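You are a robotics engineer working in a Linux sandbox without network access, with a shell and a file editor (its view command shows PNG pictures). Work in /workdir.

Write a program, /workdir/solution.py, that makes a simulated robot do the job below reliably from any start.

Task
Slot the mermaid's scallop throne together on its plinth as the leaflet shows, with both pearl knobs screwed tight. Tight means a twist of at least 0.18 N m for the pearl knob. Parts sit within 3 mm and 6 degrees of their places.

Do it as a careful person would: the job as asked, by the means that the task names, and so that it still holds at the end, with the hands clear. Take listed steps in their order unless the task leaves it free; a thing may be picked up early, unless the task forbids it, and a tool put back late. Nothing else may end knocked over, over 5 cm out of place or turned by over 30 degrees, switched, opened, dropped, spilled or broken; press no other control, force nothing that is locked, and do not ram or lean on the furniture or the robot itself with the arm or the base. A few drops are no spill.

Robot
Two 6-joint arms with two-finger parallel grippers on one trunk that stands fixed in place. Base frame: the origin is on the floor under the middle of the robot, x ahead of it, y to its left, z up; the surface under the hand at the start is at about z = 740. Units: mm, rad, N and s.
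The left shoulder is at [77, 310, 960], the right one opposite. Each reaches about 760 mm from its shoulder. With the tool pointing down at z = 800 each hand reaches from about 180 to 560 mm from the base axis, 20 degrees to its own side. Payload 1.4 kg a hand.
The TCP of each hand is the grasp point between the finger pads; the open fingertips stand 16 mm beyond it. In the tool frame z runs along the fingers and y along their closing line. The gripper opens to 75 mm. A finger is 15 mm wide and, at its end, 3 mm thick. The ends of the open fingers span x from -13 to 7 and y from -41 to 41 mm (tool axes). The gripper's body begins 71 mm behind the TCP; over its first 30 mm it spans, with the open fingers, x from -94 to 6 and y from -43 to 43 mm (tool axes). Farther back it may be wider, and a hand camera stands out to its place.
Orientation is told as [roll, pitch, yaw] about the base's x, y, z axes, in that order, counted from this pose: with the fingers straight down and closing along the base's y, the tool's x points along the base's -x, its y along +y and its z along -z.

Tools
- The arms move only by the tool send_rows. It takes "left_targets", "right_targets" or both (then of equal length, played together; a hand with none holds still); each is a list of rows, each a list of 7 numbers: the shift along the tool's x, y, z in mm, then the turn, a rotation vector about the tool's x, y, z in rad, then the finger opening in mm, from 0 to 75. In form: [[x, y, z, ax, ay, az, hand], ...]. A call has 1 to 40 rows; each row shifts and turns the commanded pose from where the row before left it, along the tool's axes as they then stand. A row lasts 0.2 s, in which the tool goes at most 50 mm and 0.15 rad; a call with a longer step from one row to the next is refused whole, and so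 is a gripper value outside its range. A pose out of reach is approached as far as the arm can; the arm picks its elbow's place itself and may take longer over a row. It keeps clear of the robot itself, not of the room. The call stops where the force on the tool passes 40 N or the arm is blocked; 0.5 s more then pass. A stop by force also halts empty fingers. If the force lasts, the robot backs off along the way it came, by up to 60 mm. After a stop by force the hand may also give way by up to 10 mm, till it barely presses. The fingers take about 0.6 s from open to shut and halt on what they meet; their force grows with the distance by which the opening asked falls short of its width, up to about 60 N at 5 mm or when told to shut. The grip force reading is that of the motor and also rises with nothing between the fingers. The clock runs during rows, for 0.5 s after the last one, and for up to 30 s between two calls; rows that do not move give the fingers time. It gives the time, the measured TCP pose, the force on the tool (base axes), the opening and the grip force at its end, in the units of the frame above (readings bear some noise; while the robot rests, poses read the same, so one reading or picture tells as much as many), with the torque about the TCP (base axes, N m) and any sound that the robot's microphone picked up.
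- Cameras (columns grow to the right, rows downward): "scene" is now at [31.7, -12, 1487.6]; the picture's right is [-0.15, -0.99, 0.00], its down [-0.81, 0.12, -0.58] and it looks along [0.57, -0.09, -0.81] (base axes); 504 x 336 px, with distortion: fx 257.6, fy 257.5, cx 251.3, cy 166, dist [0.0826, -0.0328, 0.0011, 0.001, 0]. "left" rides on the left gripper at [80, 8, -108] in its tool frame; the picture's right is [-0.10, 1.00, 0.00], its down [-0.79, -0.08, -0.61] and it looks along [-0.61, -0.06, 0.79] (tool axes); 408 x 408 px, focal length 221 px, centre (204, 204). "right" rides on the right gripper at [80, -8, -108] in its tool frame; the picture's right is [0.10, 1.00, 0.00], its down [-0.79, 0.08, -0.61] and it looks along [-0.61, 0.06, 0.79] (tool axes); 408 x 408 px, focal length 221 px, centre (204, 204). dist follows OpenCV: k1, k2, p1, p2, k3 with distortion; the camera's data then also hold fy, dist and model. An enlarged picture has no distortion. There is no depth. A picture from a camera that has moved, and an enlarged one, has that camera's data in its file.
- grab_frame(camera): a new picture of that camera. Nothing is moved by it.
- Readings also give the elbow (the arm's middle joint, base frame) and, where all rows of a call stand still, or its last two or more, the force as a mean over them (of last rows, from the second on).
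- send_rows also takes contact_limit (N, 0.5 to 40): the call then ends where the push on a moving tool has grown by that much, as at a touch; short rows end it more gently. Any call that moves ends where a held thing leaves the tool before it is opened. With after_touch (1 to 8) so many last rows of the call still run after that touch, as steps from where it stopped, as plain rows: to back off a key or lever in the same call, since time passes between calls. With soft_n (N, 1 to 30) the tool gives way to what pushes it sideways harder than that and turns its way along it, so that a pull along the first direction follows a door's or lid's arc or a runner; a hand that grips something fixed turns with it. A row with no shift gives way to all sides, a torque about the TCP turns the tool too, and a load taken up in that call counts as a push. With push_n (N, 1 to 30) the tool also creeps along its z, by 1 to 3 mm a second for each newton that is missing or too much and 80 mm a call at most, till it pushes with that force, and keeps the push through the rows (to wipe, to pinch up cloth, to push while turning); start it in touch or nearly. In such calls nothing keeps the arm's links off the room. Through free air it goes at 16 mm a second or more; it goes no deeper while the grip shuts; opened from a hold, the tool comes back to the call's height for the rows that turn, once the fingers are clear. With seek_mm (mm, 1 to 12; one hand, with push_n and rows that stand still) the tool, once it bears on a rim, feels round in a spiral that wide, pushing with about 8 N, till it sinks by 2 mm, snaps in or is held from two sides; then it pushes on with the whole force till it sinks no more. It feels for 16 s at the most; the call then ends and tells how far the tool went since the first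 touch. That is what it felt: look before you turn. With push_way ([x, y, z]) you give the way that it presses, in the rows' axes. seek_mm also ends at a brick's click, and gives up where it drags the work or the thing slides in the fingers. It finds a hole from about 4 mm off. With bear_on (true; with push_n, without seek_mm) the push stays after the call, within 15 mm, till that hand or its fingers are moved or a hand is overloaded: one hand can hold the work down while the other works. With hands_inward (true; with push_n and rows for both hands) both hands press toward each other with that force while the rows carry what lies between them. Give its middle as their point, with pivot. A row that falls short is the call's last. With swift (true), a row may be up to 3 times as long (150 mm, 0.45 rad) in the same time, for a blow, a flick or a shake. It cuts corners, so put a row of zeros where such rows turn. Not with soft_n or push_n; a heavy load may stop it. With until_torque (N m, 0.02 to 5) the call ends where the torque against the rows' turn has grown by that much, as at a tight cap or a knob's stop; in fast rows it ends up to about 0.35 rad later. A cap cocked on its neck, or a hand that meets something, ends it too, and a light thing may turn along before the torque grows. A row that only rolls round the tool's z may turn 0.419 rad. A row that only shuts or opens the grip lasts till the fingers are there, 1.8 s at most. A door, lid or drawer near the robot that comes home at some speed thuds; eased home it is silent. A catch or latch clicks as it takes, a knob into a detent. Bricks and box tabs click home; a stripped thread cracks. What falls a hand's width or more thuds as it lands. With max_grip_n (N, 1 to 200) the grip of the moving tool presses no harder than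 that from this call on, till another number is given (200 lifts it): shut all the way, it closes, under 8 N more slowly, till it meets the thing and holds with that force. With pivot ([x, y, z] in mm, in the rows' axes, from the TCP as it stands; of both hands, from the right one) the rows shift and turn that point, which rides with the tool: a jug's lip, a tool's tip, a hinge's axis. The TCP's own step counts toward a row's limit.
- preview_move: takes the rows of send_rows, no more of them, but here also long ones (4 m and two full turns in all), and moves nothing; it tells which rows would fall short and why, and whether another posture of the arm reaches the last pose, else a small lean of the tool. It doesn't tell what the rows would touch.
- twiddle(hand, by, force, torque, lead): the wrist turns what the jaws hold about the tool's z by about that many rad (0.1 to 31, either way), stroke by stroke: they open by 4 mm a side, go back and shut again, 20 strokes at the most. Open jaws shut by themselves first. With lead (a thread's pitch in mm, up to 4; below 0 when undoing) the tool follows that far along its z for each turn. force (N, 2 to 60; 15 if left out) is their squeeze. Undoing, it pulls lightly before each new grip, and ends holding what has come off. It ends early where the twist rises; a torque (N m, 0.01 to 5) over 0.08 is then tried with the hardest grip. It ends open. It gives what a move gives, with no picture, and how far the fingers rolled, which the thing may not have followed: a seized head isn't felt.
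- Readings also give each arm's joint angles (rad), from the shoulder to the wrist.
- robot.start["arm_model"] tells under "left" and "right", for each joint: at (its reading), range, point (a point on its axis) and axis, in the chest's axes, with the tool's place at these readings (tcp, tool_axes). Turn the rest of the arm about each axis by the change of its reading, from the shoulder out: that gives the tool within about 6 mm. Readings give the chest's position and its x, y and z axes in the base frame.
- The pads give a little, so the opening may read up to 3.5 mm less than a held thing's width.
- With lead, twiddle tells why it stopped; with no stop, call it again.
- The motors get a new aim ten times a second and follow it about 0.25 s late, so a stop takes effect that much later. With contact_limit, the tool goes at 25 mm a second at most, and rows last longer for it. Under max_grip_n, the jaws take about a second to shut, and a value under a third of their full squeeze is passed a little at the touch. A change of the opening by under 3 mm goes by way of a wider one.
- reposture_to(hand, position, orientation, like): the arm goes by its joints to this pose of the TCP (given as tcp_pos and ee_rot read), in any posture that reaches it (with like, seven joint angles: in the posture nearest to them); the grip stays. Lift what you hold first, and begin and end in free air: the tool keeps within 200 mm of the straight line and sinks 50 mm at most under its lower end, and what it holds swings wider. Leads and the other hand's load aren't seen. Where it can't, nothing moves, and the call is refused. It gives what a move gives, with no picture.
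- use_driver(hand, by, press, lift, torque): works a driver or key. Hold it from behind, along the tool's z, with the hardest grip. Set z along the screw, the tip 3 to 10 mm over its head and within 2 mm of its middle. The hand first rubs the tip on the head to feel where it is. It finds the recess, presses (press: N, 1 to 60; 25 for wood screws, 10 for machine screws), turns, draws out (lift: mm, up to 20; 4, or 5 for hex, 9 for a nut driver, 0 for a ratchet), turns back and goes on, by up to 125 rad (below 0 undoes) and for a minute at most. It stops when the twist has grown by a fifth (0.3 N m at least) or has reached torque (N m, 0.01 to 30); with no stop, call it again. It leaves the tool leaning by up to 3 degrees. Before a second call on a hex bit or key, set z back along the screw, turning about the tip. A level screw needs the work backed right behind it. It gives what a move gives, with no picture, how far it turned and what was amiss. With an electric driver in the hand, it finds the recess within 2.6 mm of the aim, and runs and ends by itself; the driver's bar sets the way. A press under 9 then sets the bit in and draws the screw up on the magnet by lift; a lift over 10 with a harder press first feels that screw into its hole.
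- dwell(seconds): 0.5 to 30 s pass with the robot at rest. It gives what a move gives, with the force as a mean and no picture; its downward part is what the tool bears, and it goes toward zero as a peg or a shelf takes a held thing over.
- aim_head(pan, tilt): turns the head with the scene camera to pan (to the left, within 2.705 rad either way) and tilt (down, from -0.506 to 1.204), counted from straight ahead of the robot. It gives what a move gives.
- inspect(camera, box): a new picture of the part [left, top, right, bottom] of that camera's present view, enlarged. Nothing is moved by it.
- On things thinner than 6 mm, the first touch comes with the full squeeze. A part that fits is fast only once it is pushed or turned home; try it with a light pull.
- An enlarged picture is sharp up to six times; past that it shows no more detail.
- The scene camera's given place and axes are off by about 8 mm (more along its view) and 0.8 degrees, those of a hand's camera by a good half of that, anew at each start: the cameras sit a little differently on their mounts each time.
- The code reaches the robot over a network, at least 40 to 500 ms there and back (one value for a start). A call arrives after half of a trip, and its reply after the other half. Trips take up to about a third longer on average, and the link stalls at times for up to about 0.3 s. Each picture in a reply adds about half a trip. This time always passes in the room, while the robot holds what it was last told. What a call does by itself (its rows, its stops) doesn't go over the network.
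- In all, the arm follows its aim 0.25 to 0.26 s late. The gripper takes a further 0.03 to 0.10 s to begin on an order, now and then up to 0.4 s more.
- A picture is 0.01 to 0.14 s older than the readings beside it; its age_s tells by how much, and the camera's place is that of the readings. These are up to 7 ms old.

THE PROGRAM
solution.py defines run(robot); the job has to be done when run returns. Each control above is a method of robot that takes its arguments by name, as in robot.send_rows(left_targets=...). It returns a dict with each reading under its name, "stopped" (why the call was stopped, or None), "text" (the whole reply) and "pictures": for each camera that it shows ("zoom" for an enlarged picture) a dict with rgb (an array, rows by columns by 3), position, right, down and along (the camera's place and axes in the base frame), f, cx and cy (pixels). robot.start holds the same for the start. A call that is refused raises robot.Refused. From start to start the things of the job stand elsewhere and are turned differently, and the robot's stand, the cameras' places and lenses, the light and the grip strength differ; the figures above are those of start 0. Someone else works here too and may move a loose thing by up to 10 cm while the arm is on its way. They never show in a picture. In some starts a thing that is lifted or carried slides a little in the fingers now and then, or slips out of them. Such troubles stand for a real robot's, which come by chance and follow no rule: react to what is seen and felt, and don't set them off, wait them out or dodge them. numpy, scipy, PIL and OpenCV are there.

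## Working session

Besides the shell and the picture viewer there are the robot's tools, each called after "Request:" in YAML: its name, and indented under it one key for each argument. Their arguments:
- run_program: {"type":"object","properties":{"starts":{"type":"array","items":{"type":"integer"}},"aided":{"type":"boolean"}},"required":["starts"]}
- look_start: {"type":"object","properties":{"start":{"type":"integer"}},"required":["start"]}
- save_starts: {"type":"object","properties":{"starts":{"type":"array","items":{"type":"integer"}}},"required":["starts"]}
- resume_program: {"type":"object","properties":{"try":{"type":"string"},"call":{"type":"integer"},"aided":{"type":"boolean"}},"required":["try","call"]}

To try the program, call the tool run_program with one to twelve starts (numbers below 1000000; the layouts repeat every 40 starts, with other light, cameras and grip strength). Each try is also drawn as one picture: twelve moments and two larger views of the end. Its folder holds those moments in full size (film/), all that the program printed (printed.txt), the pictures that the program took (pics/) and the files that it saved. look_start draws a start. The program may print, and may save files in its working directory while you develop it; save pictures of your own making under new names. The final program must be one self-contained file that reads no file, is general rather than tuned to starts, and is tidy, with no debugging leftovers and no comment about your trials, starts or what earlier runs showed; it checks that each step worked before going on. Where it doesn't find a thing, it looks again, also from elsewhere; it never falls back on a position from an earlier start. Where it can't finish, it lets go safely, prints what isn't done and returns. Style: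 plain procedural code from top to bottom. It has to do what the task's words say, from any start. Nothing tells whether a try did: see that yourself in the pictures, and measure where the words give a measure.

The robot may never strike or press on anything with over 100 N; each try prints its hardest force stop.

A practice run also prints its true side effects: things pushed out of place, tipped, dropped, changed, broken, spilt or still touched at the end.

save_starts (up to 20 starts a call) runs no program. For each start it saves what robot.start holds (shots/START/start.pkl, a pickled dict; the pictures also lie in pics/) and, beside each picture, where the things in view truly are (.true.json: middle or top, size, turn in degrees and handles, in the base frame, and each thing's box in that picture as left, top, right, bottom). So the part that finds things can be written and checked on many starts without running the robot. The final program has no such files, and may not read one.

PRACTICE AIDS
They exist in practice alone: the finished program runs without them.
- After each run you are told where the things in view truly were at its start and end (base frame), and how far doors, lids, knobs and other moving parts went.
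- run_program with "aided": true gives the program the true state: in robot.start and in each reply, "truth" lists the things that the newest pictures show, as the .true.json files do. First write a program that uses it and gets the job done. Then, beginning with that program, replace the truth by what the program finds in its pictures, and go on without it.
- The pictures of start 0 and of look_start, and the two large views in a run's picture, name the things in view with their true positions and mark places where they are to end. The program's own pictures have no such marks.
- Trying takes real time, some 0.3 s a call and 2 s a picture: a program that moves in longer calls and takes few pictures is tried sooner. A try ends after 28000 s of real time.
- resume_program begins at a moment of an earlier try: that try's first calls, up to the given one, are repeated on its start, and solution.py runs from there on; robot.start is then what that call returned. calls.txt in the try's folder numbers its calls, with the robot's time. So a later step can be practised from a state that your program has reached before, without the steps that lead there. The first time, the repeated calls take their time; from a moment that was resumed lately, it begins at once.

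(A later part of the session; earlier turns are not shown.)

```bash
cd /workdir && cat src/f_survey.py src/g_motion.py src/h_sight.py
```

```text
# ---------------------------------------------------------------- finding the things with the head camera

BOARDS = ('plinth', 'seat', 'plate rack', 'rib rack')
MAP_FAR, MAP_LEFT, MAP_SCALE, MAP_SIZE = 780., 520., 1.5, (820, 440)
ON_TABLE = (30, 30, .001, .001, .001, 10)
NEAR_TABLE = (30, 30, 8, .8, .8, 10)
FREE = (30, 30, 30, 5, 5, 8)
SURE = .6  # the share of a board's edges that a picture must bear out


def camera_pose(picture):
    pose = frame(*picture['position'])
    pose[:3, :3] = Rotation.from_matrix(np.c_[picture['right'], picture['down'], picture['along']]).as_matrix()
    return pose


def enlarged(camera, pose, lens, points, least):
    """A view by a camera at this pose of the part of its picture that holds the points."""
    size = np.array(lens['rgb'].shape[1::-1])
    pixels = project(dict(pose=pose, focal=lens['f'], centre=np.array([lens['cx'], lens['cy']])), points)[0].clip(0, size)
    half = size / 2 * np.clip((np.ptp(pixels, axis=0) / size).max(), least, .95)
    middle = ((pixels.min(0) + pixels.max(0)) / 2).clip(half, size - half)
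    box = [int(round(value)) for value in (*(middle - half), *(middle + half))]
    picture = ROBOT['controls'].inspect(camera=camera, box=box)['pictures']['zoom']
    return make_view(picture['rgb'], pose, picture['f'], picture['cx'], picture['cy'])


def head_view(points):
    return enlarged('scene', ROBOT['head'], ROBOT['lens'], points, 1 / 6)


def surround(name, margin):
    """The corners of a box round a thing and all that rests on it."""
    points = np.vstack(whole(name)['solids'])
    return carry(place(name), block(*np.c_[points.min(0) - margin, points.max(0) + margin].ravel()))


def map_from(views):
    """A view of the table from straight above a camera, pieced together from its pictures."""
    eye = views[0]['pose'][:3, 3]
    pose, focal = frame(*eye, roll=180, yaw=-90), (eye[2] - TABLE) / MAP_SCALE
    centre = np.array([MAP_LEFT - eye[1], MAP_FAR - eye[0]]) / MAP_SCALE
    image = np.zeros((*MAP_SIZE[::-1], 3), np.float32)
    for view in views:
        into, out_of = ([[f, 0, c[0]], [0, f, c[1]], [0, 0, 1]] for f, c in ((focal, centre), (view['focal'], view['centre'])))
        warp = into @ pose[:3, :3].T @ view['pose'][:3, :3] @ np.linalg.inv(out_of)
        cv2.warpPerspective(view['image'] / view['gain'], warp, MAP_SIZE, image, cv2.INTER_LINEAR, cv2.BORDER_TRANSPARENT)
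    return dict(image=image * (130 / float(np.percentile(image[image > 0], 75))), pose=pose, focal=focal, centre=centre)


def table_map():
    return map_from([head_view(layers(oblong(430, y, 540, 420), TABLE)) for y in (-440, 280, -80)])


def map_point(chart, pixel, height):
    """The point at this height over the table that a pixel of the map shows."""
    ray = chart['pose'][:3, :3] @ np.r_[(np.array(pixel) - chart['centre']) / chart['focal'], 1]
    return chart['pose'][:3, 3] + ray * (TABLE + height - chart['pose'][2, 3]) / ray[2]


def covered(chart, names, margin=0):
    """The map's pixels that these things and the grippers hide."""
    mask = np.zeros(chart['image'].shape[:2], np.uint8)
    for form, pose in [(form_of(name), place(name)) for name in names] + [arm_parts(hand)[0] for hand in ARMS]:
        for solid in form['solids']:
            pixels, local = project(chart, carry(pose, solid))
            if local[:, 2].min() > 20:
                cv2.fillConvexPoly(mask, cv2.convexHull(pixels.round().astype(np.int32)), 1)
    return cv2.dilate(mask, np.ones((2 * margin + 1,) * 2)) > 0


def loose_boards():
    return [name for name in BOARDS if THINGS[name]['on'] is None]


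def on_boards():
    return [member for name in loose_boards() for member in family(name)]


def flat(pose):
    return frame(*pose[:2, 3], TABLE, yaw=heading(pose))


def bare_table(chart):
    """The map's pixels that show bare table: the smooth stretch of one tint next to the boards."""
    image = cv2.GaussianBlur(chart['image'], (0, 0), 1) + 5
    boards = covered(chart, on_boards(), 2)
    beside = (cv2.dilate(boards.astype(np.uint8), np.ones((41, 41))) > 0) & ~boards
    tint, light = image / image.mean(2, keepdims=True), np.log(image.mean(2))
    slope = np.hypot(cv2.Sobel(light, -1, 1, 0), cv2.Sobel(light, -1, 0, 1)) / 8
    plain = (abs(tint - np.median(tint[beside], 0)).max(2) < .06) & (slope < .025) & ~boards
    plain = cv2.morphologyEx((plain & (light > np.median(light[beside]) - .6)).astype(np.uint8), cv2.MORPH_OPEN, np.ones((5, 5)))
    count, labels = cv2.connectedComponents(plain, connectivity=4)
    return np.isin(labels, 1 + np.nonzero(np.bincount(labels[beside], minlength=count)[1:] > 300)[0])


def board_on_map(chart, name):
    """The best match of a board's outline and holes anywhere on the map."""
    base, form = form_of(name), whole(name)
    turns = (0,) if name == 'seat' else (0, 180)
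    trials = []
    for y in (-420, -80, 260):
        for yaw in range(0, 360 // len(turns), 5):
            pose = frame(430, y, TABLE, yaw=yaw)
            edges = seen_edges(chart, base, pose, [])
            trials.append((edges[edges[:, 2] < 25], pose))
    fits = [locate([chart], form, flat(pose) @ frame(yaw=turn), NEAR_TABLE, [[]])
            for pose in sweep(chart, trials, 180, 3, 8) for turn in turns]
    fits = sorted(fits, key=lambda fit: -fit[1][0])[:4]
    fits = [locate([chart], form, flat(pose), NEAR_TABLE, [[]], 18, (-4, -2, 0, 2, 4))
            for pose, _, _ in fits]
    return max(fits, key=lambda fit: fit[1][0])


def cushion_on_map(chart):
    """The largest patch of deep red, if it's about the cushion's size."""
    red, green, blue = np.moveaxis(cv2.GaussianBlur(chart['image'], (0, 0), 1) + 3, 2, 0)
    mask = (red > 2.1 * green) & (blue > .85 * green) & (blue < .75 * red) & ~covered(chart, family('rib rack')[1:])
    patches = cv2.findContours(cv2.morphologyEx(mask.astype(np.uint8), cv2.MORPH_OPEN, np.ones((5, 5))),
                               cv2.RETR_EXTERNAL, cv2.CHAIN_APPROX_NONE)[0]
    patch = max(patches, key=cv2.contourArea, default=None)
    if patch is None or not 2800 < cv2.contourArea(patch) * MAP_SCALE ** 2 < 7000:
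        return None
    moments = cv2.moments(patch)
    middle = map_point(chart, (moments['m10'] / moments['m00'], moments['m01'] / moments['m00']), 9)
    yaw = -90 - np.degrees(np.arctan2(2 * moments['mu11'], moments['mu20'] - moments['mu02'])) / 2
    return frame(*middle[:2], TABLE, yaw=yaw)


def knobs_on_map(chart):
    """Pale domes of a knob's size that stand on the table and fall off to all sides, the clearest first."""
    image = cv2.GaussianBlur(chart['image'], (0, 0), 1) + 5
    light, tint = np.log(image.mean(2)), image / image.mean(2, keepdims=True)
    bare, boards = bare_table(chart), covered(chart, on_boards())
    coloured = abs(tint - np.median(tint[bare], 0)).max(2) > .12
    glow = cv2.GaussianBlur(light, (0, 0), 5) - cv2.GaussianBlur(light, (0, 0), 9)
    found = []
    for row, column in zip(*np.nonzero((glow == cv2.dilate(glow, np.ones((15, 15)))) & (glow > .005) & ~boards)):
        rings = np.array([ring(row, column, radius) for radius in (4, 7, 10, 12, 14, 22)]).round().astype(int)
        rings = tuple(rings.clip(0, np.array(bare.shape) - 1).transpose(2, 0, 1))
        fall = light[rings][0] - light[rings][2:5].min(0)
        beside = light[rings][5][bare[rings][5]]
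        if (len(beside) > 3 and (bare | boards)[rings][5].mean() > .45 and (coloured & ~boards)[rings][:4].mean() < .08
                and light[rings][0].mean() > np.median(beside) - .06):
            found.append((np.percentile(fall, 15), frame(*map_point(chart, (column, row), 16)[:2], TABLE)))
    return [pose for fall, pose in sorted(found, key=lambda knob: -knob[0]) if fall > .05]


def longest_side(outline, way):
    """The pose on an outline's longest side that faces about this way, with its x pointing outward."""
    hull = ConvexHull(outline)
    lengths = np.linalg.norm(np.diff(hull.points[hull.simplices], axis=1)[:, 0], axis=1)
    x, y, offset = hull.equations[(lengths * (hull.equations[:, :2] @ way > .8)).argmax()]
    return frame(z=TABLE, yaw=np.degrees(np.arctan2(y, x))) @ frame(-offset)


def note_fixture(name, solid, pose, step):
    SHAPES[name], THINGS[name] = wire([solid], step), dict(kind=name, on=None, pose=pose)


def note_clutter(chart):
    """Notes the table's outline, the wall at its right, and whatever else stands on it to keep clear of."""
    known = covered(chart, THINGS, 8)
    free = cv2.morphologyEx((bare_table(chart) | known).astype(np.uint8), cv2.MORPH_CLOSE, np.ones((9, 9)))
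    hull = cv2.convexHull(cv2.findNonZero(bare_table(chart).astype(np.uint8)))
    table = [map_point(chart, pixel, 0)[:2] for pixel in hull[:, 0]]
    ROBOT['table'] = ConvexHull(table).equations
    note_fixture('wall', block(12, 200, -100, 900, 0, 700), longest_side(table, (0, -1)), 100.)
    inside = cv2.erode(cv2.fillConvexPoly(np.zeros_like(free), hull, 1), np.ones((13, 13)))
    rest = cv2.morphologyEx(inside & (1 - free), cv2.MORPH_OPEN, np.ones((11, 11)))
    for number, patch in enumerate(cv2.findContours(rest, cv2.RETR_EXTERNAL, cv2.CHAIN_APPROX_SIMPLE)[0]):
        outline = [map_point(chart, pixel, 0)[:2] for pixel in cv2.approxPolyDP(cv2.convexHull(patch), 3, True)[:, 0]]
        if len(outline) > 2 and np.ptp(outline, axis=0)[1] > 250:
            pose = longest_side(outline, (-1, 0))
            corners = carry(inv(pose), layers(outline, TABLE))
            foot = corners[corners[:, 0] > -25, 1]
            leaflet = [block(-200, front, foot.min(), foot.max(), z, z) for front, z in ((0, 0), (-125, 270))]
            note_fixture(f'leaflet {number}', np.vstack(leaflet), pose, 15.)
        elif len(outline) > 2:
            note_fixture(f'clutter {number}', layers(outline, 0, 35), frame(z=TABLE), 15.)


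def level_head():
    """Corrects the head camera's height and tilt, so that the boards that it has found lie flat on the table."""
    rows, misses = [], []
    for pose in map(place, BOARDS):
        rows += [np.r_[1, pose[0, 3] - 430, pose[1, 3]] / 1.5, (0, 125, 0), (0, 0, 125)]
        misses += [(pose[2, 3] - TABLE) / 1.5, -125 * pose[0, 2], -125 * pose[1, 2]]
    rise, slope_x, slope_y = np.linalg.lstsq(np.array(rows), misses, rcond=None)[0]
    correction = frame(430, 0, TABLE) @ from_step(np.r_[0, 0, -rise, -slope_y, slope_x, 0]) @ frame(-430, 0, -TABLE)
    ROBOT['head'] = correction @ ROBOT['head']
    for name in BOARDS:
        put(name, flat(correction @ place(name)), None)
    return correction


# ---------------------------------------------------------------- moving the arms
# An arm's aim is the pose, as read, that it was last told to take.

UP = np.array([0, 0, 1.])


def act(control, **arguments):
    ROBOT['reply'] = getattr(ROBOT['controls'], control)(**arguments)
    return ROBOT['reply']


def line(a, b, stride, least=1):
    """Poses from a to b, at most stride mm apart."""
    step = between(a, b)
    count = max(least, int(max(np.linalg.norm(step[:3]) / stride, np.linalg.norm(step[3:]) / .1)) + 1)
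    return [nudged(a, step * (k + 1) / count) for k in range(count)]


def play(hand, aims, **options):
    """Leads an arm's aim through these poses, one a row; tells whether it ran to the end."""
    arm = ARMS[hand]
    rows = [[*to_step(inv(a) @ b).tolist(), float(arm['opening'])] for a, b in zip([arm['aim']] + aims, aims)]
    for first in range(0, len(rows), 40):
        reply = act('send_rows', **{hand + '_targets': rows[first:first + 40]}, **options)
        if reply['stopped'] or 'out of reach' in reply['text']:
            arm['aim'] = read_pose(hand)
            return False
    arm['aim'] = aims[-1]
    return True


def grip(hand, opening, force=200):
    ARMS[hand]['opening'] = opening
    play(hand, [ARMS[hand]['aim']] * 2, max_grip_n=force)


def lag(hand):
    """The step from the tool to its aim, which in free air is the joints' sag and friction."""
    return between(read_pose(hand), ARMS[hand]['aim'])


def glide(hand, pose, stride=15.):
    """Moves the tool straight to a true pose, with the lag that it has."""
    return play(hand, line(ARMS[hand]['aim'], nudged(as_read(hand, pose), lag(hand)), stride))


def shift(hand, step, stride=15.):
    """Moves the aim by a step in the base's axes."""
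    aim = ARMS[hand]['aim']
    return play(hand, line(aim, nudged(aim, np.r_[step, np.zeros(6 - len(step))]), stride))


def lift(hand, height, stride=6.):
    """Raises the tool straight up, as far as the arm reaches."""
    aim = ARMS[hand]['aim']
    way = line(aim, frame(z=height) @ aim, stride)
    play(hand, way[:max(1, np.append(leeway(hand, np.array(way)) > 2, False).argmin())])


def settle(hand, pose, within=1.5, tries=3):
    """Makes up for the joints' sag and friction till the tool rests at a true pose."""
    for _ in range(tries):
        miss = between(tool_pose(hand), pose)
        if np.linalg.norm(miss * (1, 1, .6, 50, 50, 50)) < within:
            break
        shift(hand, .8 * miss)


def relax(hand):
    """Takes the load off the joints."""
    play(hand, line(ARMS[hand]['aim'], read_pose(hand), 15))


def pressing(hand, aim, force, point):
    """The aim that makes the soft joints press with this force (N) at a point, while the tool stays where it is."""
    joints = solve(hand, aim)[0]
    wrench = np.r_[force, np.cross(point - aim[:3, 3], force)] / 1000
    return links(hand, joints + jacobian(hand, joints).T @ wrench / STIFFNESS)[-1]


def swing(hand, start, end, arc):
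    """Poses by the joints from start to end, the shoulder raised by arc rad on the way."""
    a, b = solve(hand, np.array([start, end]))[0]
    count = 3
    while True:
        times = np.linspace(0, 1, count + 1)
        eased = times - .8 * np.sin(2 * np.pi * times) / (2 * np.pi)
        direct = a + np.outer(eased, b - a)
        joints = direct + np.outer(np.sin(np.pi * times), arc * np.array([0, -1, -.3, .7, 0, 0]))
        joints = joints.clip(np.minimum(direct, LOWEST + .15), np.maximum(direct, HIGHEST - .15))
        poses = [start] + [links(hand, angles)[-1] for angles in joints[1:-1]] + [end]
        longest = (np.max([gap(*pair) for pair in zip(poses, poses[1:])], 0) / (48, 8.3)).max()
        if longest < 1:
            return poses[1:]
        count = int(count * longest) + 1


def outward(hand, point):
    ray = (point - shoulder(hand)) * (1, 1, 0)
    return ray / np.linalg.norm(ray)


def load(hand):
    """The shape of the gripper and what it holds."""
    return joined([(claw(round(max(width(hand), ARMS[hand]['opening']))), np.eye(4))]
                  + [(form_of(name), THINGS[name]['pose']) for name in family(hand)[1:]])


def route(hand, pose):
    """The aims of the shortest clear way to a true pose."""
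    form, room, ends = load(hand), obstacles(family(hand)), (ARMS[hand]['aim'], as_read(hand, pose))

    def room_at(aim):
        true = nudged(aim, arm_error(hand, aim))
        return min(clearance(form, true, room), over_table(form, true))

    exits = []
    for end in ends:
        least, across = min(room_at(end) - 2, 12), np.cross(outward(hand, end[:3, 3]), UP)
        ways = [(0, [], end)]
        for height in (40, 80, 120):
            for lean in (0, .15, .3):
                top = nudged(end, np.r_[height * UP, lean * across])
                way = line(end, top, 20)
                if leeway(hand, np.array(way)).min() > 5 and min(map(room_at, way)) > least:
                    ways.append((height, way, top))
                    break
        exits.append(ways)
    best = None
    choices = sorted(product(*exits, (0, .15, .3, .5)), key=lambda choice: choice[0][0] + choice[1][0] + 400 * choice[2])
    for (_, way_out, start), (_, way_in, end), arc in choices:
        middle, spare = swing(hand, start, end, arc), 0.
        floors = [(aim, room_at(aim) - 2) for aim in (start, end)]
        for aim in middle[:-1]:
            spare = min(spare, room_at(aim) - min(30, *[floor + .25 * gap(aim, near)[0] for near, floor in floors]))
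            if best and spare <= best[0]:
                break
        else:
            best = spare, way_out + middle + way_in[-2::-1] + [ends[1]] * bool(way_in)
            if spare == 0:
                break
    if best[0] < -22 or leeway(hand, ends[1]) < 0:
        raise Trouble(f'the {hand} arm has no clear way')
    return best[1]


def travel(hand, pose):
    """Takes the tool to a true pose; where a joint comes to its end, it finds a new way from there."""
    for _ in range(3):
        if np.any(np.array(gap(read_pose(hand), ARMS[hand]['aim'])) > (12, 3)):
            ARMS[hand]['aim'] = read_pose(hand)
        if play(hand, route(hand, pose)):
            return
        if ROBOT['reply']['stopped']:
            break
    raise Trouble(f'the {hand} arm was stopped on its way')


def travel_over(hand, pose, rise):
    """Takes the tool to rise mm over a true pose, or a little lower where the arm doesn't reach so high."""
    poses = [frame(z=rise - less) @ pose for less in (0, 5, 10, 15)]
    travel(hand, poses[np.append(reach(hand, poses[:-1]) > 5, True).argmax()])


def park(hand):
    """Takes an arm out of the way and out of the head camera's sight."""
    pose = pointing((260, -390 * SIDES[hand], 1130), 0, 35)
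    if gap(tool_pose(hand), pose)[0] > 60:
        travel(hand, pose)


def other(hand):
    return 'left' if hand == 'right' else 'right'


# ---------------------------------------------------------------- looking with the hands' cameras

FINGER_OUTLINE = ((-43.3, 39.3, -29.5), (-29.4, 38.6, -12.8), (-17.3, 37.8, .7), (-5.2, 37.8, 14.5), (1.7, 37.7, 14.4),
                  (5.5, 38.4, 15.8), (6, 40.6, 14.1), (5.7, 43, 1.8), (5.9, 45.3, -11.7), (6.3, 47.3, -17.7),
                  (6.3, 53.2, -31.5), (6.5, 60, -48.4))
FIRM_UP_TO = {'rib rack': 35}  # higher up, the ribs lean this way and that in their holes


def camera_mount(hand, picture):
    """Where a hand's camera sits on the tool, from its picture of the open fingers."""
    side = SIDES[hand]
    nominal = frame(79.6, -7.9 * side, -107.9, -37.75, 0, 90 - 5.6 * side)
    outlines = np.array(FINGER_OUTLINE[::-1]), np.array(FINGER_OUTLINE) * (1, -1, 1)
    edges = [edge(a, b, (1, 0, 0), (1, 0, 0), RIM, np.linalg.norm(a - b) / 4) for points in outlines
             for a, b in zip(points, points[1:])]
    view = make_view(picture['rgb'], nominal, picture['f'], picture['cx'], picture['cy'])
    pose = locate([view], dict(edges=np.vstack(edges), planes=[]), np.eye(4), (8, 8, 8, .5, .5, .5), [[]],
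                  12, (0,), (-12, -6, 0, 6, 12))[0]
    return inv(pose) @ nominal


def hand_view(hand, points, least=.3):
    return enlarged(hand, tool_pose(hand) @ ARMS[hand]['mount'], ARMS[hand]['lens'], points, least)


def spot(name, points):
    """Finds a board anew with the head camera, if the arms let enough of it show; returns the view."""
    view, form, hiding = head_view(points), whole(name), blockers(family(name))
    showing, at_best = (edge_pixels(view, seen_edges(view, form, place(name), blocking), place(name))[3].sum()
                        for blocking in (hiding, []))
    if showing > 60:
        pose, shares, _ = locate([view], form, place(name), ON_TABLE, [hiding], 14, (-3, 0, 3))
        if shares[0] > SURE:
            put(name, flat(pose), None)
        elif shares[0] < SURE * showing / at_best - .05:
            raise Trouble(f'the {name} is not where it was')
    return view


def sight(hand, names, points):
    """Finds boards with the hand's camera and learns from them where the hand truly is.

    Returns the view and whether it showed them.
    """
    view, anchor = hand_view(hand, points), place(names[0])
    form = joined([(whole(name), inv(anchor) @ place(name)) for name in names])
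    hiding = [blockers([member for name in names for member in family(name)])]
    firm = dict(form, edges=form['edges'][form['edges'][:, 2] < FIRM_UP_TO.get(names[0], np.inf)])
    searches = [(14, (-3, 0, 3), (-6, 0, 6)), (50, (-8, -4, 0, 4, 8), (-25, -12, 0, 12, 25))]
    for search in searches[not ARMS[hand]['sightings']:]:
        pose = locate([view], form, anchor, FREE, hiding, *search)[0]
        for _ in range(2):
            pose, shares, spread = locate([view], firm, pose, FREE, hiding)
        if shares[0] > .5 and spread[3:].max() < .8:
            view['pose'] = anchor @ inv(pose) @ view['pose']
            learn_error(hand, view['pose'] @ inv(ARMS[hand]['mount']))
            return view, True
    return view, False


def study(hand, name, points):
    """The hand's and the head's view of a part of a board, which agree on where it is."""
    from_head = spot(name, points)
    from_hand, seen = sight(hand, [name], points)
    if not seen:
        raise Trouble(f'the {hand} camera does not find the {name}')
    return [from_hand, from_head]


def remeasure(name, views, spread, reach=5):
    """Measures how a thing lies on its holder; tells whether the views bear it out."""
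    pose, shares, _ = locate(views, form_of(name), place(name), spread, [blockers([name])] * len(views), reach)
    if shares.max() > .4:
        put(name, pose, THINGS[name]['on'])
    return shares.max() > .4


# The ways in which a thing may slide between the pads, in the tool's axes; a ball shows only the first of them.
SLIDES = np.array([frame(x, 0, z, pitch=pitch) for x, z, pitch in product(range(-8, 9), range(-8, 9), range(-12, 13))])
BALL_SLIDES = np.array([frame(x) for x in range(-8, 9)])


def in_hand(hand, name, views):
    """Measures how a thing lies in the fingers; returns the share of its edges that each view bears out."""
    tool, hiding = tool_pose(hand), blockers([name])
    slides, free = (BALL_SLIDES, np.array([1, 1, .02, .01, .01, .01])) if name in KNOBS else (SLIDES, np.ones(6))
    form = joined([(form_of(name), THINGS[name]['pose'])])
    edge_sets = [seen_edges(view, form, tool, hiding) for view in views]
    counts = [len(edges) for edges in edge_sets]
    votes = sum(support(view, edges, tool @ slides) for view, edges in zip(views, edge_sets))
    pose, shares, _ = refine(views, edge_sets, tool, tool, free * (.7, .5, .7, .5, .7, .5))
    slid = tool @ slides[votes.argmax()]
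    moved, moved_shares, _ = refine(views, edge_sets, slid, slid, free * (1.5, .5, 1.5, .5, 1.5, .5))
    if (moved_shares - shares) @ counts > .03 * sum(counts):
        pose, shares = moved, moved_shares
    put(name, pose @ THINGS[name]['pose'], hand)
    return shares
```

```bash
cd /workdir && cat src/i_plan.py
```

```text
# ---------------------------------------------------------------- how things are held and where they go

PAD = 8.
RIBS = (('purple 1', 3), ('purple 2', -3), ('orange 1', 2), ('orange 2', -2), ('yellow 1', 1), ('yellow 2', -1), ('pink 1', 0))
IN_PLATE_RACK = {name: frame(0, y, 8) for name, y in zip(('rail 1', 'rail 2', 'panel 1', 'panel 2'), ROWS)}
IN_RIB_RACK = {name: frame(x, y, 22.3, pitch=2 * (name != 'pink 1')) for name, x, y in (
    ('purple 1', -75, -63), ('orange 2', -75, -21), ('pink 1', -75, 21), ('orange 1', -75, 63),
    ('yellow 2', 25, -63), ('purple 2', 25, 21), ('yellow 1', 25, 63))}
KNOBS = ('knob 1', 'knob 2')

# The places on the plinth, in the leaflet's order; a part fits each of its places in any of the ways listed.
PLACES = {'panel 1': [frame(-45, 0, 10, yaw=yaw) for yaw in (90, -90)],
          'panel 2': [frame(45, 0, 10, yaw=yaw) for yaw in (90, -90)],
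          'rail 1': [frame(0, 28, 50, yaw=yaw) for yaw in (0, 180)],
          'rail 2': [frame(0, -28, 50, yaw=yaw) for yaw in (0, 180)],
          'seat': [frame(z=80)],
          **{name: [frame(*post, 87, yaw=yaw) for yaw in range(0, 360, 20)] for name, post in zip(KNOBS, POSTS)},
          **{name: [frame(21 * k, 40, 103, yaw=yaw) for yaw, fits in ((0, k >= 0), (180, k <= 0)) if fits] for name, k in RIBS},
          'cushion': [frame(0, -8, 87, yaw=yaw) for yaw in (0, 180)]}


def pinches(x, y, z, tilts, yaws=(0, 180)):
    """Poses of the tool with the middle of its pads at a point."""
    return [frame(x, y, z, pitch=tilt, yaw=yaw) @ DOWN @ frame(z=-PAD) for tilt in tilts for yaw in yaws]


def tilt_of(pose):
    return np.degrees(np.arccos(np.clip(-np.array(pose)[..., 2, 2], -1, 1)))


GRIPS = dict(panel=pinches(0, 0, 59, range(-30, 31, 10)), rail=pinches(0, 0, 21, range(-30, 31, 10)),
             seat=pinches(0, 40, 18, range(-20, 21, 10)),
             knob=pinches(0, 0, 11.5, (0,), range(0, 360, 15)), cushion=pinches(0, 0, 13, (0, -15, 15)),
             **{colour: pinches(x + 2 * np.sin(np.radians(lean)), 0, z + 2, range(-40, 41, 5))
                for colour, (x, z, _, _, lean) in HEADS.items()})
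FAR_GRIPS = dict(knob=GRIPS['knob'] + pinches(0, 0, 13, (25, 15, -15, -25, -35), range(0, 360, 15)),
                 cushion=[grip for x in (0, -22, 22) for grip in pinches(x, 0, 13, (15, 0, -15, -25, -35, -45))])
HANDLES = {'yellow 2': pinches(13, 0, 48, range(-30, 31, 15)), 'pink 1': pinches(0, 0, 52, range(-30, 31, 15)),
           'rail 1': GRIPS['rail']}
THICKNESS = dict(seat=22, knob=26, cushion=54)
OPENINGS = dict(seat=44, knob=48, cushion=75)
FROM_ABOVE = [[frame(z=30)]]


def kind_of(name):
    return THINGS[name]['kind']


def later(name):
    return list(PLACES)[list(PLACES).index(name) + 1:]


def places_of(name):
    """A part's places on the plinth; those on the seat go by where the seat has come to lie."""
    if THINGS['seat']['on'] == 'plinth' and name in later(KNOBS[-1]):
        return [THINGS['seat']['pose'] @ inv(PLACES['seat'][0]) @ goal for goal in PLACES[name]]
    return PLACES[name]


def leaning(name, goal):
    """The cushion goes down with its front edge first, so that the fingers keep clear of the ribs."""
    if name != 'cushion':
        return np.eye(4)
    front = -goal[1, 1]
    return frame(y=25 * front) @ frame(roll=-12 * front) @ frame(y=-25 * front)


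def thickness(name):
    return THICKNESS.get(kind_of(name), 6)


def open_for(name):
    return OPENINGS.get(kind_of(name), 20)


def jaws_room(pose, opening, room):
    """How clear the gripper is at a pose and on its way down to it."""
    form = (claw if opening < 25 else gripper)(round(opening))
    return min(over_table(form, pose) + 3, *[clearance(form, frame(z=rise) @ pose, room, 8.) for rise in (0, 20, 45)])


def passages(name, goal):
    """For each way of fitting a part, the poses from its place that take the most of an arm's reach."""
    if name == 'cushion':
        return FROM_ABOVE
    return [[frame(z=20) @ stages[0][0], frame(z=15)] for _, stages in ways_in(name, goal)]


def reach_by(hand, poses, ways, grips):
    """The arm's leeway for each grip on a thing at each of the poses, by the best of the ways."""
    return np.max([np.min([reach(hand, np.array(poses)[:, None] @ step @ np.array(grips)) for step in way], 0) for way in ways], 0)


def best_grip(name, grips, goals, start=None, room=None, hands=SIDES, ways=None):
    """The merit, hand, grip and goal that give the most reach and room at a thing's place and at one of its goals."""
    start, room = place(name) if start is None else start, room or obstacles(family(name))
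    options = []
    for hand in hands:
        near = reach_by(hand, [start], FROM_ABOVE, grips)[0]
        for goal, ways_there in zip(goals, ways or [FROM_ABOVE] * len(goals)):
            far = np.minimum(near, reach_by(hand, [goal], ways_there, grips)[0])
            options += [(min(spare, 35) + .02 * spare - tilt_of(grip) ** 2 / 110, hand, grip, goal)
                        for spare, grip in zip(far, grips) if spare > 6]
    best = None
    for merit, hand, grip, goal in sorted(options, key=lambda option: -option[0]):
        if best and merit < best[0]:
            break
        gaps = [jaws_room(start @ grip, open_for(name), room)]
        if gaps[0] > 1:
            gaps.append(jaws_room(goal @ grip, thickness(name) + 7, room))
        merit -= 3 * sum(6 - min(room_left, 6) for room_left in gaps)
        if min(gaps) > 1 and (not best or merit > best[0]):
            best = merit, hand, grip, goal
    return best


def fitters(name, plinth, room):
    """The hands that may fit a part; a knob needs a wrist with room to turn at its place."""
    return [hand for hand in SIDES if name not in KNOBS or stroke_of(hand, name, plinth, room)[0] >= 40]


def final_grip(name, start, plinth, room):
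    """The best grip for taking a part from start to its place."""
    goals = [plinth @ goal @ leaning(name, goal) for goal in places_of(name)]
    return best_grip(name, GRIPS[kind_of(name)], goals, start, room, fitters(name, plinth, room),
                     [passages(name, goal) for goal in places_of(name)])


# ---------------------------------------------------------------- where to build

@lru_cache
def ground_plan(kind):
    """The corners and the sides of a shape as seen from above."""
    hull = ConvexHull(np.vstack(SHAPES[kind]['solids'])[:, :2])
    return np.c_[hull.points[hull.vertices], np.zeros(len(hull.vertices)), np.ones(len(hull.vertices))].T, hull.equations


def apart(name, poses, other_name, other_pose):
    """The gap on the table between a thing at each of the poses and another thing."""
    (corners, sides), (other_corners, other_sides) = ground_plan(kind_of(name)), ground_plan(kind_of(other_name))
    poses = inv(other_pose) @ np.array(poses)
    return np.maximum((other_sides @ (poses @ corners)[..., (0, 1, 3), :]).min(-1).max(-1),
                      (sides @ (np.linalg.inv(poses) @ other_corners)[..., (0, 1, 3), :]).min(-1).max(-1))


def beyond_table(name, poses):
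    return (ROBOT['table'] @ (np.array(poses) @ ground_plan(kind_of(name))[0])[..., (0, 1, 3), :]).max((-1, -2))


def on_table(*skip):
    return [name for name, thing in THINGS.items() if thing['on'] is None and name not in skip]


def slide_path(start, goal, count=6, bend=1):
    """A board's poses from start to goal; it goes sideways and turns near the robot (bend 1) or far from it (-1)."""
    (x, y), turn = (goal - start)[:2, 3], wrap(heading(goal) - heading(start))
    shares = np.arange(1, count + 1) / count
    early, late = 1 - (1 - shares) ** 1.45, shares ** 1.45
    ahead, aside = (early, late) if x * bend < 0 else (late, early)
    return [frame(x * a, y * b) @ start @ frame(yaw=turn * b) for a, b in zip(ahead, aside)]


def tow_path(start, goal, post, count):
    """The plinth's poses while one post is led to its place.

    The plinth trails behind the post, and the pads' friction can turn it only a little more or less than that.
    """
    pin, poses = frame(*post), [start]
    for wanted in slide_path(start @ pin, goal @ pin, count):
        now = poses[-1] @ pin
        x, y = (inv(now) @ wanted)[:2, 3]
        trail, hold = np.degrees((post[0] * y - post[1] * x, 28 * np.hypot(x, y))) / 20000
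        turn = np.clip(wrap(heading(goal) - heading(now)), trail - hold, trail + hold)
        poses.append(frame(*wanted[:3, 3], yaw=heading(now) + turn) @ inv(pin))
    return poses[1:]


def path_of(name, goal, bend=1):
    """A board's poses on its way to a goal; the plinth is towed by its posts in turn."""
    if name != 'plinth':
        return slide_path(place(name), goal, bend=bend)
    poses = [place(name)]
    for post, count in zip(POSTS * 2, (4, 2, 1)):
        poses += tow_path(poses[-1], goal, post, count)
    return poses[1:]


def cramp(name, paths, others):
    """By how many mm a board's paths come too near to other things, given with their poses."""
    worst = np.zeros(len(paths))
    for other_name, pose in others:
        wanted = np.minimum(apart(name, place(name), other_name, pose) + np.linspace(-3, 12, paths.shape[1]), 18)
        worst = np.maximum(worst, (wanted - apart(name, paths, other_name, pose)).max(-1))
    return worst


def ease(hand, poses, grips, ways=FROM_ABOVE):
    """How comfortable each grip is on a thing at each of the poses."""
    return (np.minimum(reach_by(hand, poses, ways, grips), 40) - tilt_of(grips) ** 2 / 110).astype(np.float32)


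def merits(plinths, racks, names):
    """For each pair of places of the plinth and the rib rack, the comfort of the steps, mainly of the hardest."""
    steps = []
    for name in names:
        grips, best = GRIPS[kind_of(name)], np.full((len(plinths), len(racks)), -999, np.float32)
        if name in IN_RIB_RACK:
            room = [obstacle(form_of(rib), place(rib)) for rib in later(name) if rib in IN_RIB_RACK]
        else:
            room = obstacles([*BOARDS, *PLACES])
        if kind_of(name) not in FAR_GRIPS:
            grips = [grip for grip in grips if jaws_room(place(name) @ grip, open_for(name), room) > 2] or grips
        for hand in SIDES:
            there = np.max([ease(hand, plinths @ goal @ leaning(name, goal), grips, passages(name, goal))
                            for goal in PLACES[name][:2]], 0)
            if name in IN_RIB_RACK:
                here = ease(hand, racks @ IN_RIB_RACK[name], grips)
            else:
                here = ease(hand, [place(name)], grips) + (999 if kind_of(name) in FAR_GRIPS else 10)
            for k in range(len(grips)):
                np.maximum(best, np.minimum(there[:, k, None], here[:, k]), out=best)
        steps.append(best)
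    hardest = np.min(steps, 0)
    return hardest - 1.5 * (14 - hardest).clip(0) + np.mean(steps, 0) - 40


def choices(name, goals, fixed, bend=1):
    """Those of a board's goals that lie on the table and have a way to them, their paths and their costs."""
    start = place(name)
    goals = np.array([start, *goals])
    goals = goals[beyond_table(name, goals) < max(30, beyond_table(name, start) + 1)]
    paths = np.array([path_of(name, goal, bend) for goal in goals])
    costs = 2 * cramp(name, paths, [(other_name, place(other_name)) for other_name in fixed])
    costs += np.minimum(2 * cramp(name, paths, [('cushion', place('cushion'))]), 12)
    costs[0] = -4
    costs += .15 * beyond_table(name, goals).clip(0) + np.array([gap(start, goal) for goal in goals]) @ (.03, .16)
    return goals[costs < 40], paths[costs < 40], costs[costs < 40]


def homes():
    """Places of the rib rack that count as its first one."""
    return np.array([frame(x, y) @ ROBOT['rack home'] @ frame(yaw=turn) for x in range(-36, 1, 12)
                     for y in range(-24, 37, 12) for turn in range(-24, 25, 8) if np.hypot(x, y) < 39])


def home_costs(racks):
    """How far from home each place of the rib rack is, and how awkward it is to take the last rib there."""
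    away = np.array([gap(ROBOT['rack home'], rack) for rack in racks])
    last = racks @ IN_RIB_RACK['pink 1']
    easy = np.max([ease(hand, last, GRIPS['pink']).max(1) for hand in SIDES], 0)
    return 25 - easy.clip(None, 25) + away @ (.2, .2) + 999 * (away > (40, 25)).any(1)


def plan_places():
    """Where to draw the rib rack and then the plinth, so that the arms reach all that they have to."""
    x, y, yaw = *place('rib rack')[:2, 3], heading(place('rib rack'))
    fixed = on_table('rib rack', 'plinth', 'cushion', *KNOBS)
    racks, _, rack_costs = choices('rib rack', [frame(x - near, y + left, TABLE, yaw=yaw + turn) for near in range(15, 196, 15)
                                                for left in range(-150, 76, 15) for turn in range(-24, 37, 12)], fixed + ['plinth'])
    plinths, paths, costs = choices('plinth', [frame(x, y, TABLE, yaw=yaw) for x in range(290, 480, 12)
                                               for y in range(-240, 60, 12) for yaw in range(-110, -9, 10)], fixed)
    costs += np.min([cost + 2 * (20 - apart('plinth', plinths, 'rib rack', home)).clip(0)
                     for home, cost in zip(homes(), home_costs(homes()))], 0)
    costs += [.22 * max(0, heading(plinth) + 55) for plinth in plinths]  # the head should see the ribs' faces
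    score = merits(paths[:, -1], racks, PLACES) - costs[:, None] - rack_costs
    best = -np.inf, None, None
    for k in np.argsort(-score.max(0)):
        better = np.nonzero(score[:, k] > best[0])[0]
        if len(better):
            total = score[better, k] - 2 * cramp('plinth', paths[better], [('rib rack', racks[k])])
            best = max(best, (total.max(), plinths[better[total.argmax()]], racks[k]), key=lambda plan: plan[0])
    return best[1:]


def rib_merit(name, rack):
    """The merit of a rib's best grip when it's its turn, with the rack at a pose."""
    plinth, waiting = place('plinth'), family('rib rack')
    parts = [(form_of(rib), plinth @ places_of(rib)[0] if name in later(rib) else rack @ THINGS[rib]['pose'])
             for rib in waiting[1:] if rib != name]
    room = obstacles(waiting) + [obstacle(*part) for part in parts + [(form_of('rib rack'), rack)]]
    return (final_grip(name, rack @ THINGS[name]['pose'], plinth, room) or [-99])[0]


def rack_move(names, goals, more_costs=lambda racks: 0):
    """The best of these places of the rib rack for fitting the named ribs, and the bend of the way to it."""
    options = {}
    for bend in (1, -1):
        racks, _, costs = choices('rib rack', goals, on_table('rib rack', 'cushion'), bend)
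        costs += more_costs(racks) - merits(place('plinth')[None], racks, names)[0].clip(None, 0) / 2
        for cost, rack in zip(costs, racks):
            if cost < options.get(rack.tobytes(), [np.inf])[0]:
                options[rack.tobytes()] = cost, rack, bend
    best = np.inf, None, None
    for cost, rack, bend in sorted(options.values(), key=lambda option: option[0])[:120]:
        for name in names:
            if cost < best[0]:
                cost += max(0, 15 - rib_merit(name, rack))
        if cost < best[0]:
            best = cost, rack, bend
    return best[1:]


def nearer_plate_rack():
    """Where the plate rack should stand: where it does, or a little nearer if its last panel is hard to reach."""
    goals = [frame(x, y) @ place('plate rack') @ frame(yaw=turn) for x in (-24, -36) for y in (-12, 0, 12) for turn in (-10, 0, 10)]
    goals, _, costs = choices('plate rack', goals, on_table('plate rack', 'cushion'))
    easy = ease('right', goals @ IN_PLATE_RACK['panel 2'], pinches(0, 0, 59, (-10, 0, 10))).max(1)
    return goals[(easy.clip(None, 20) - costs).argmax()]
```

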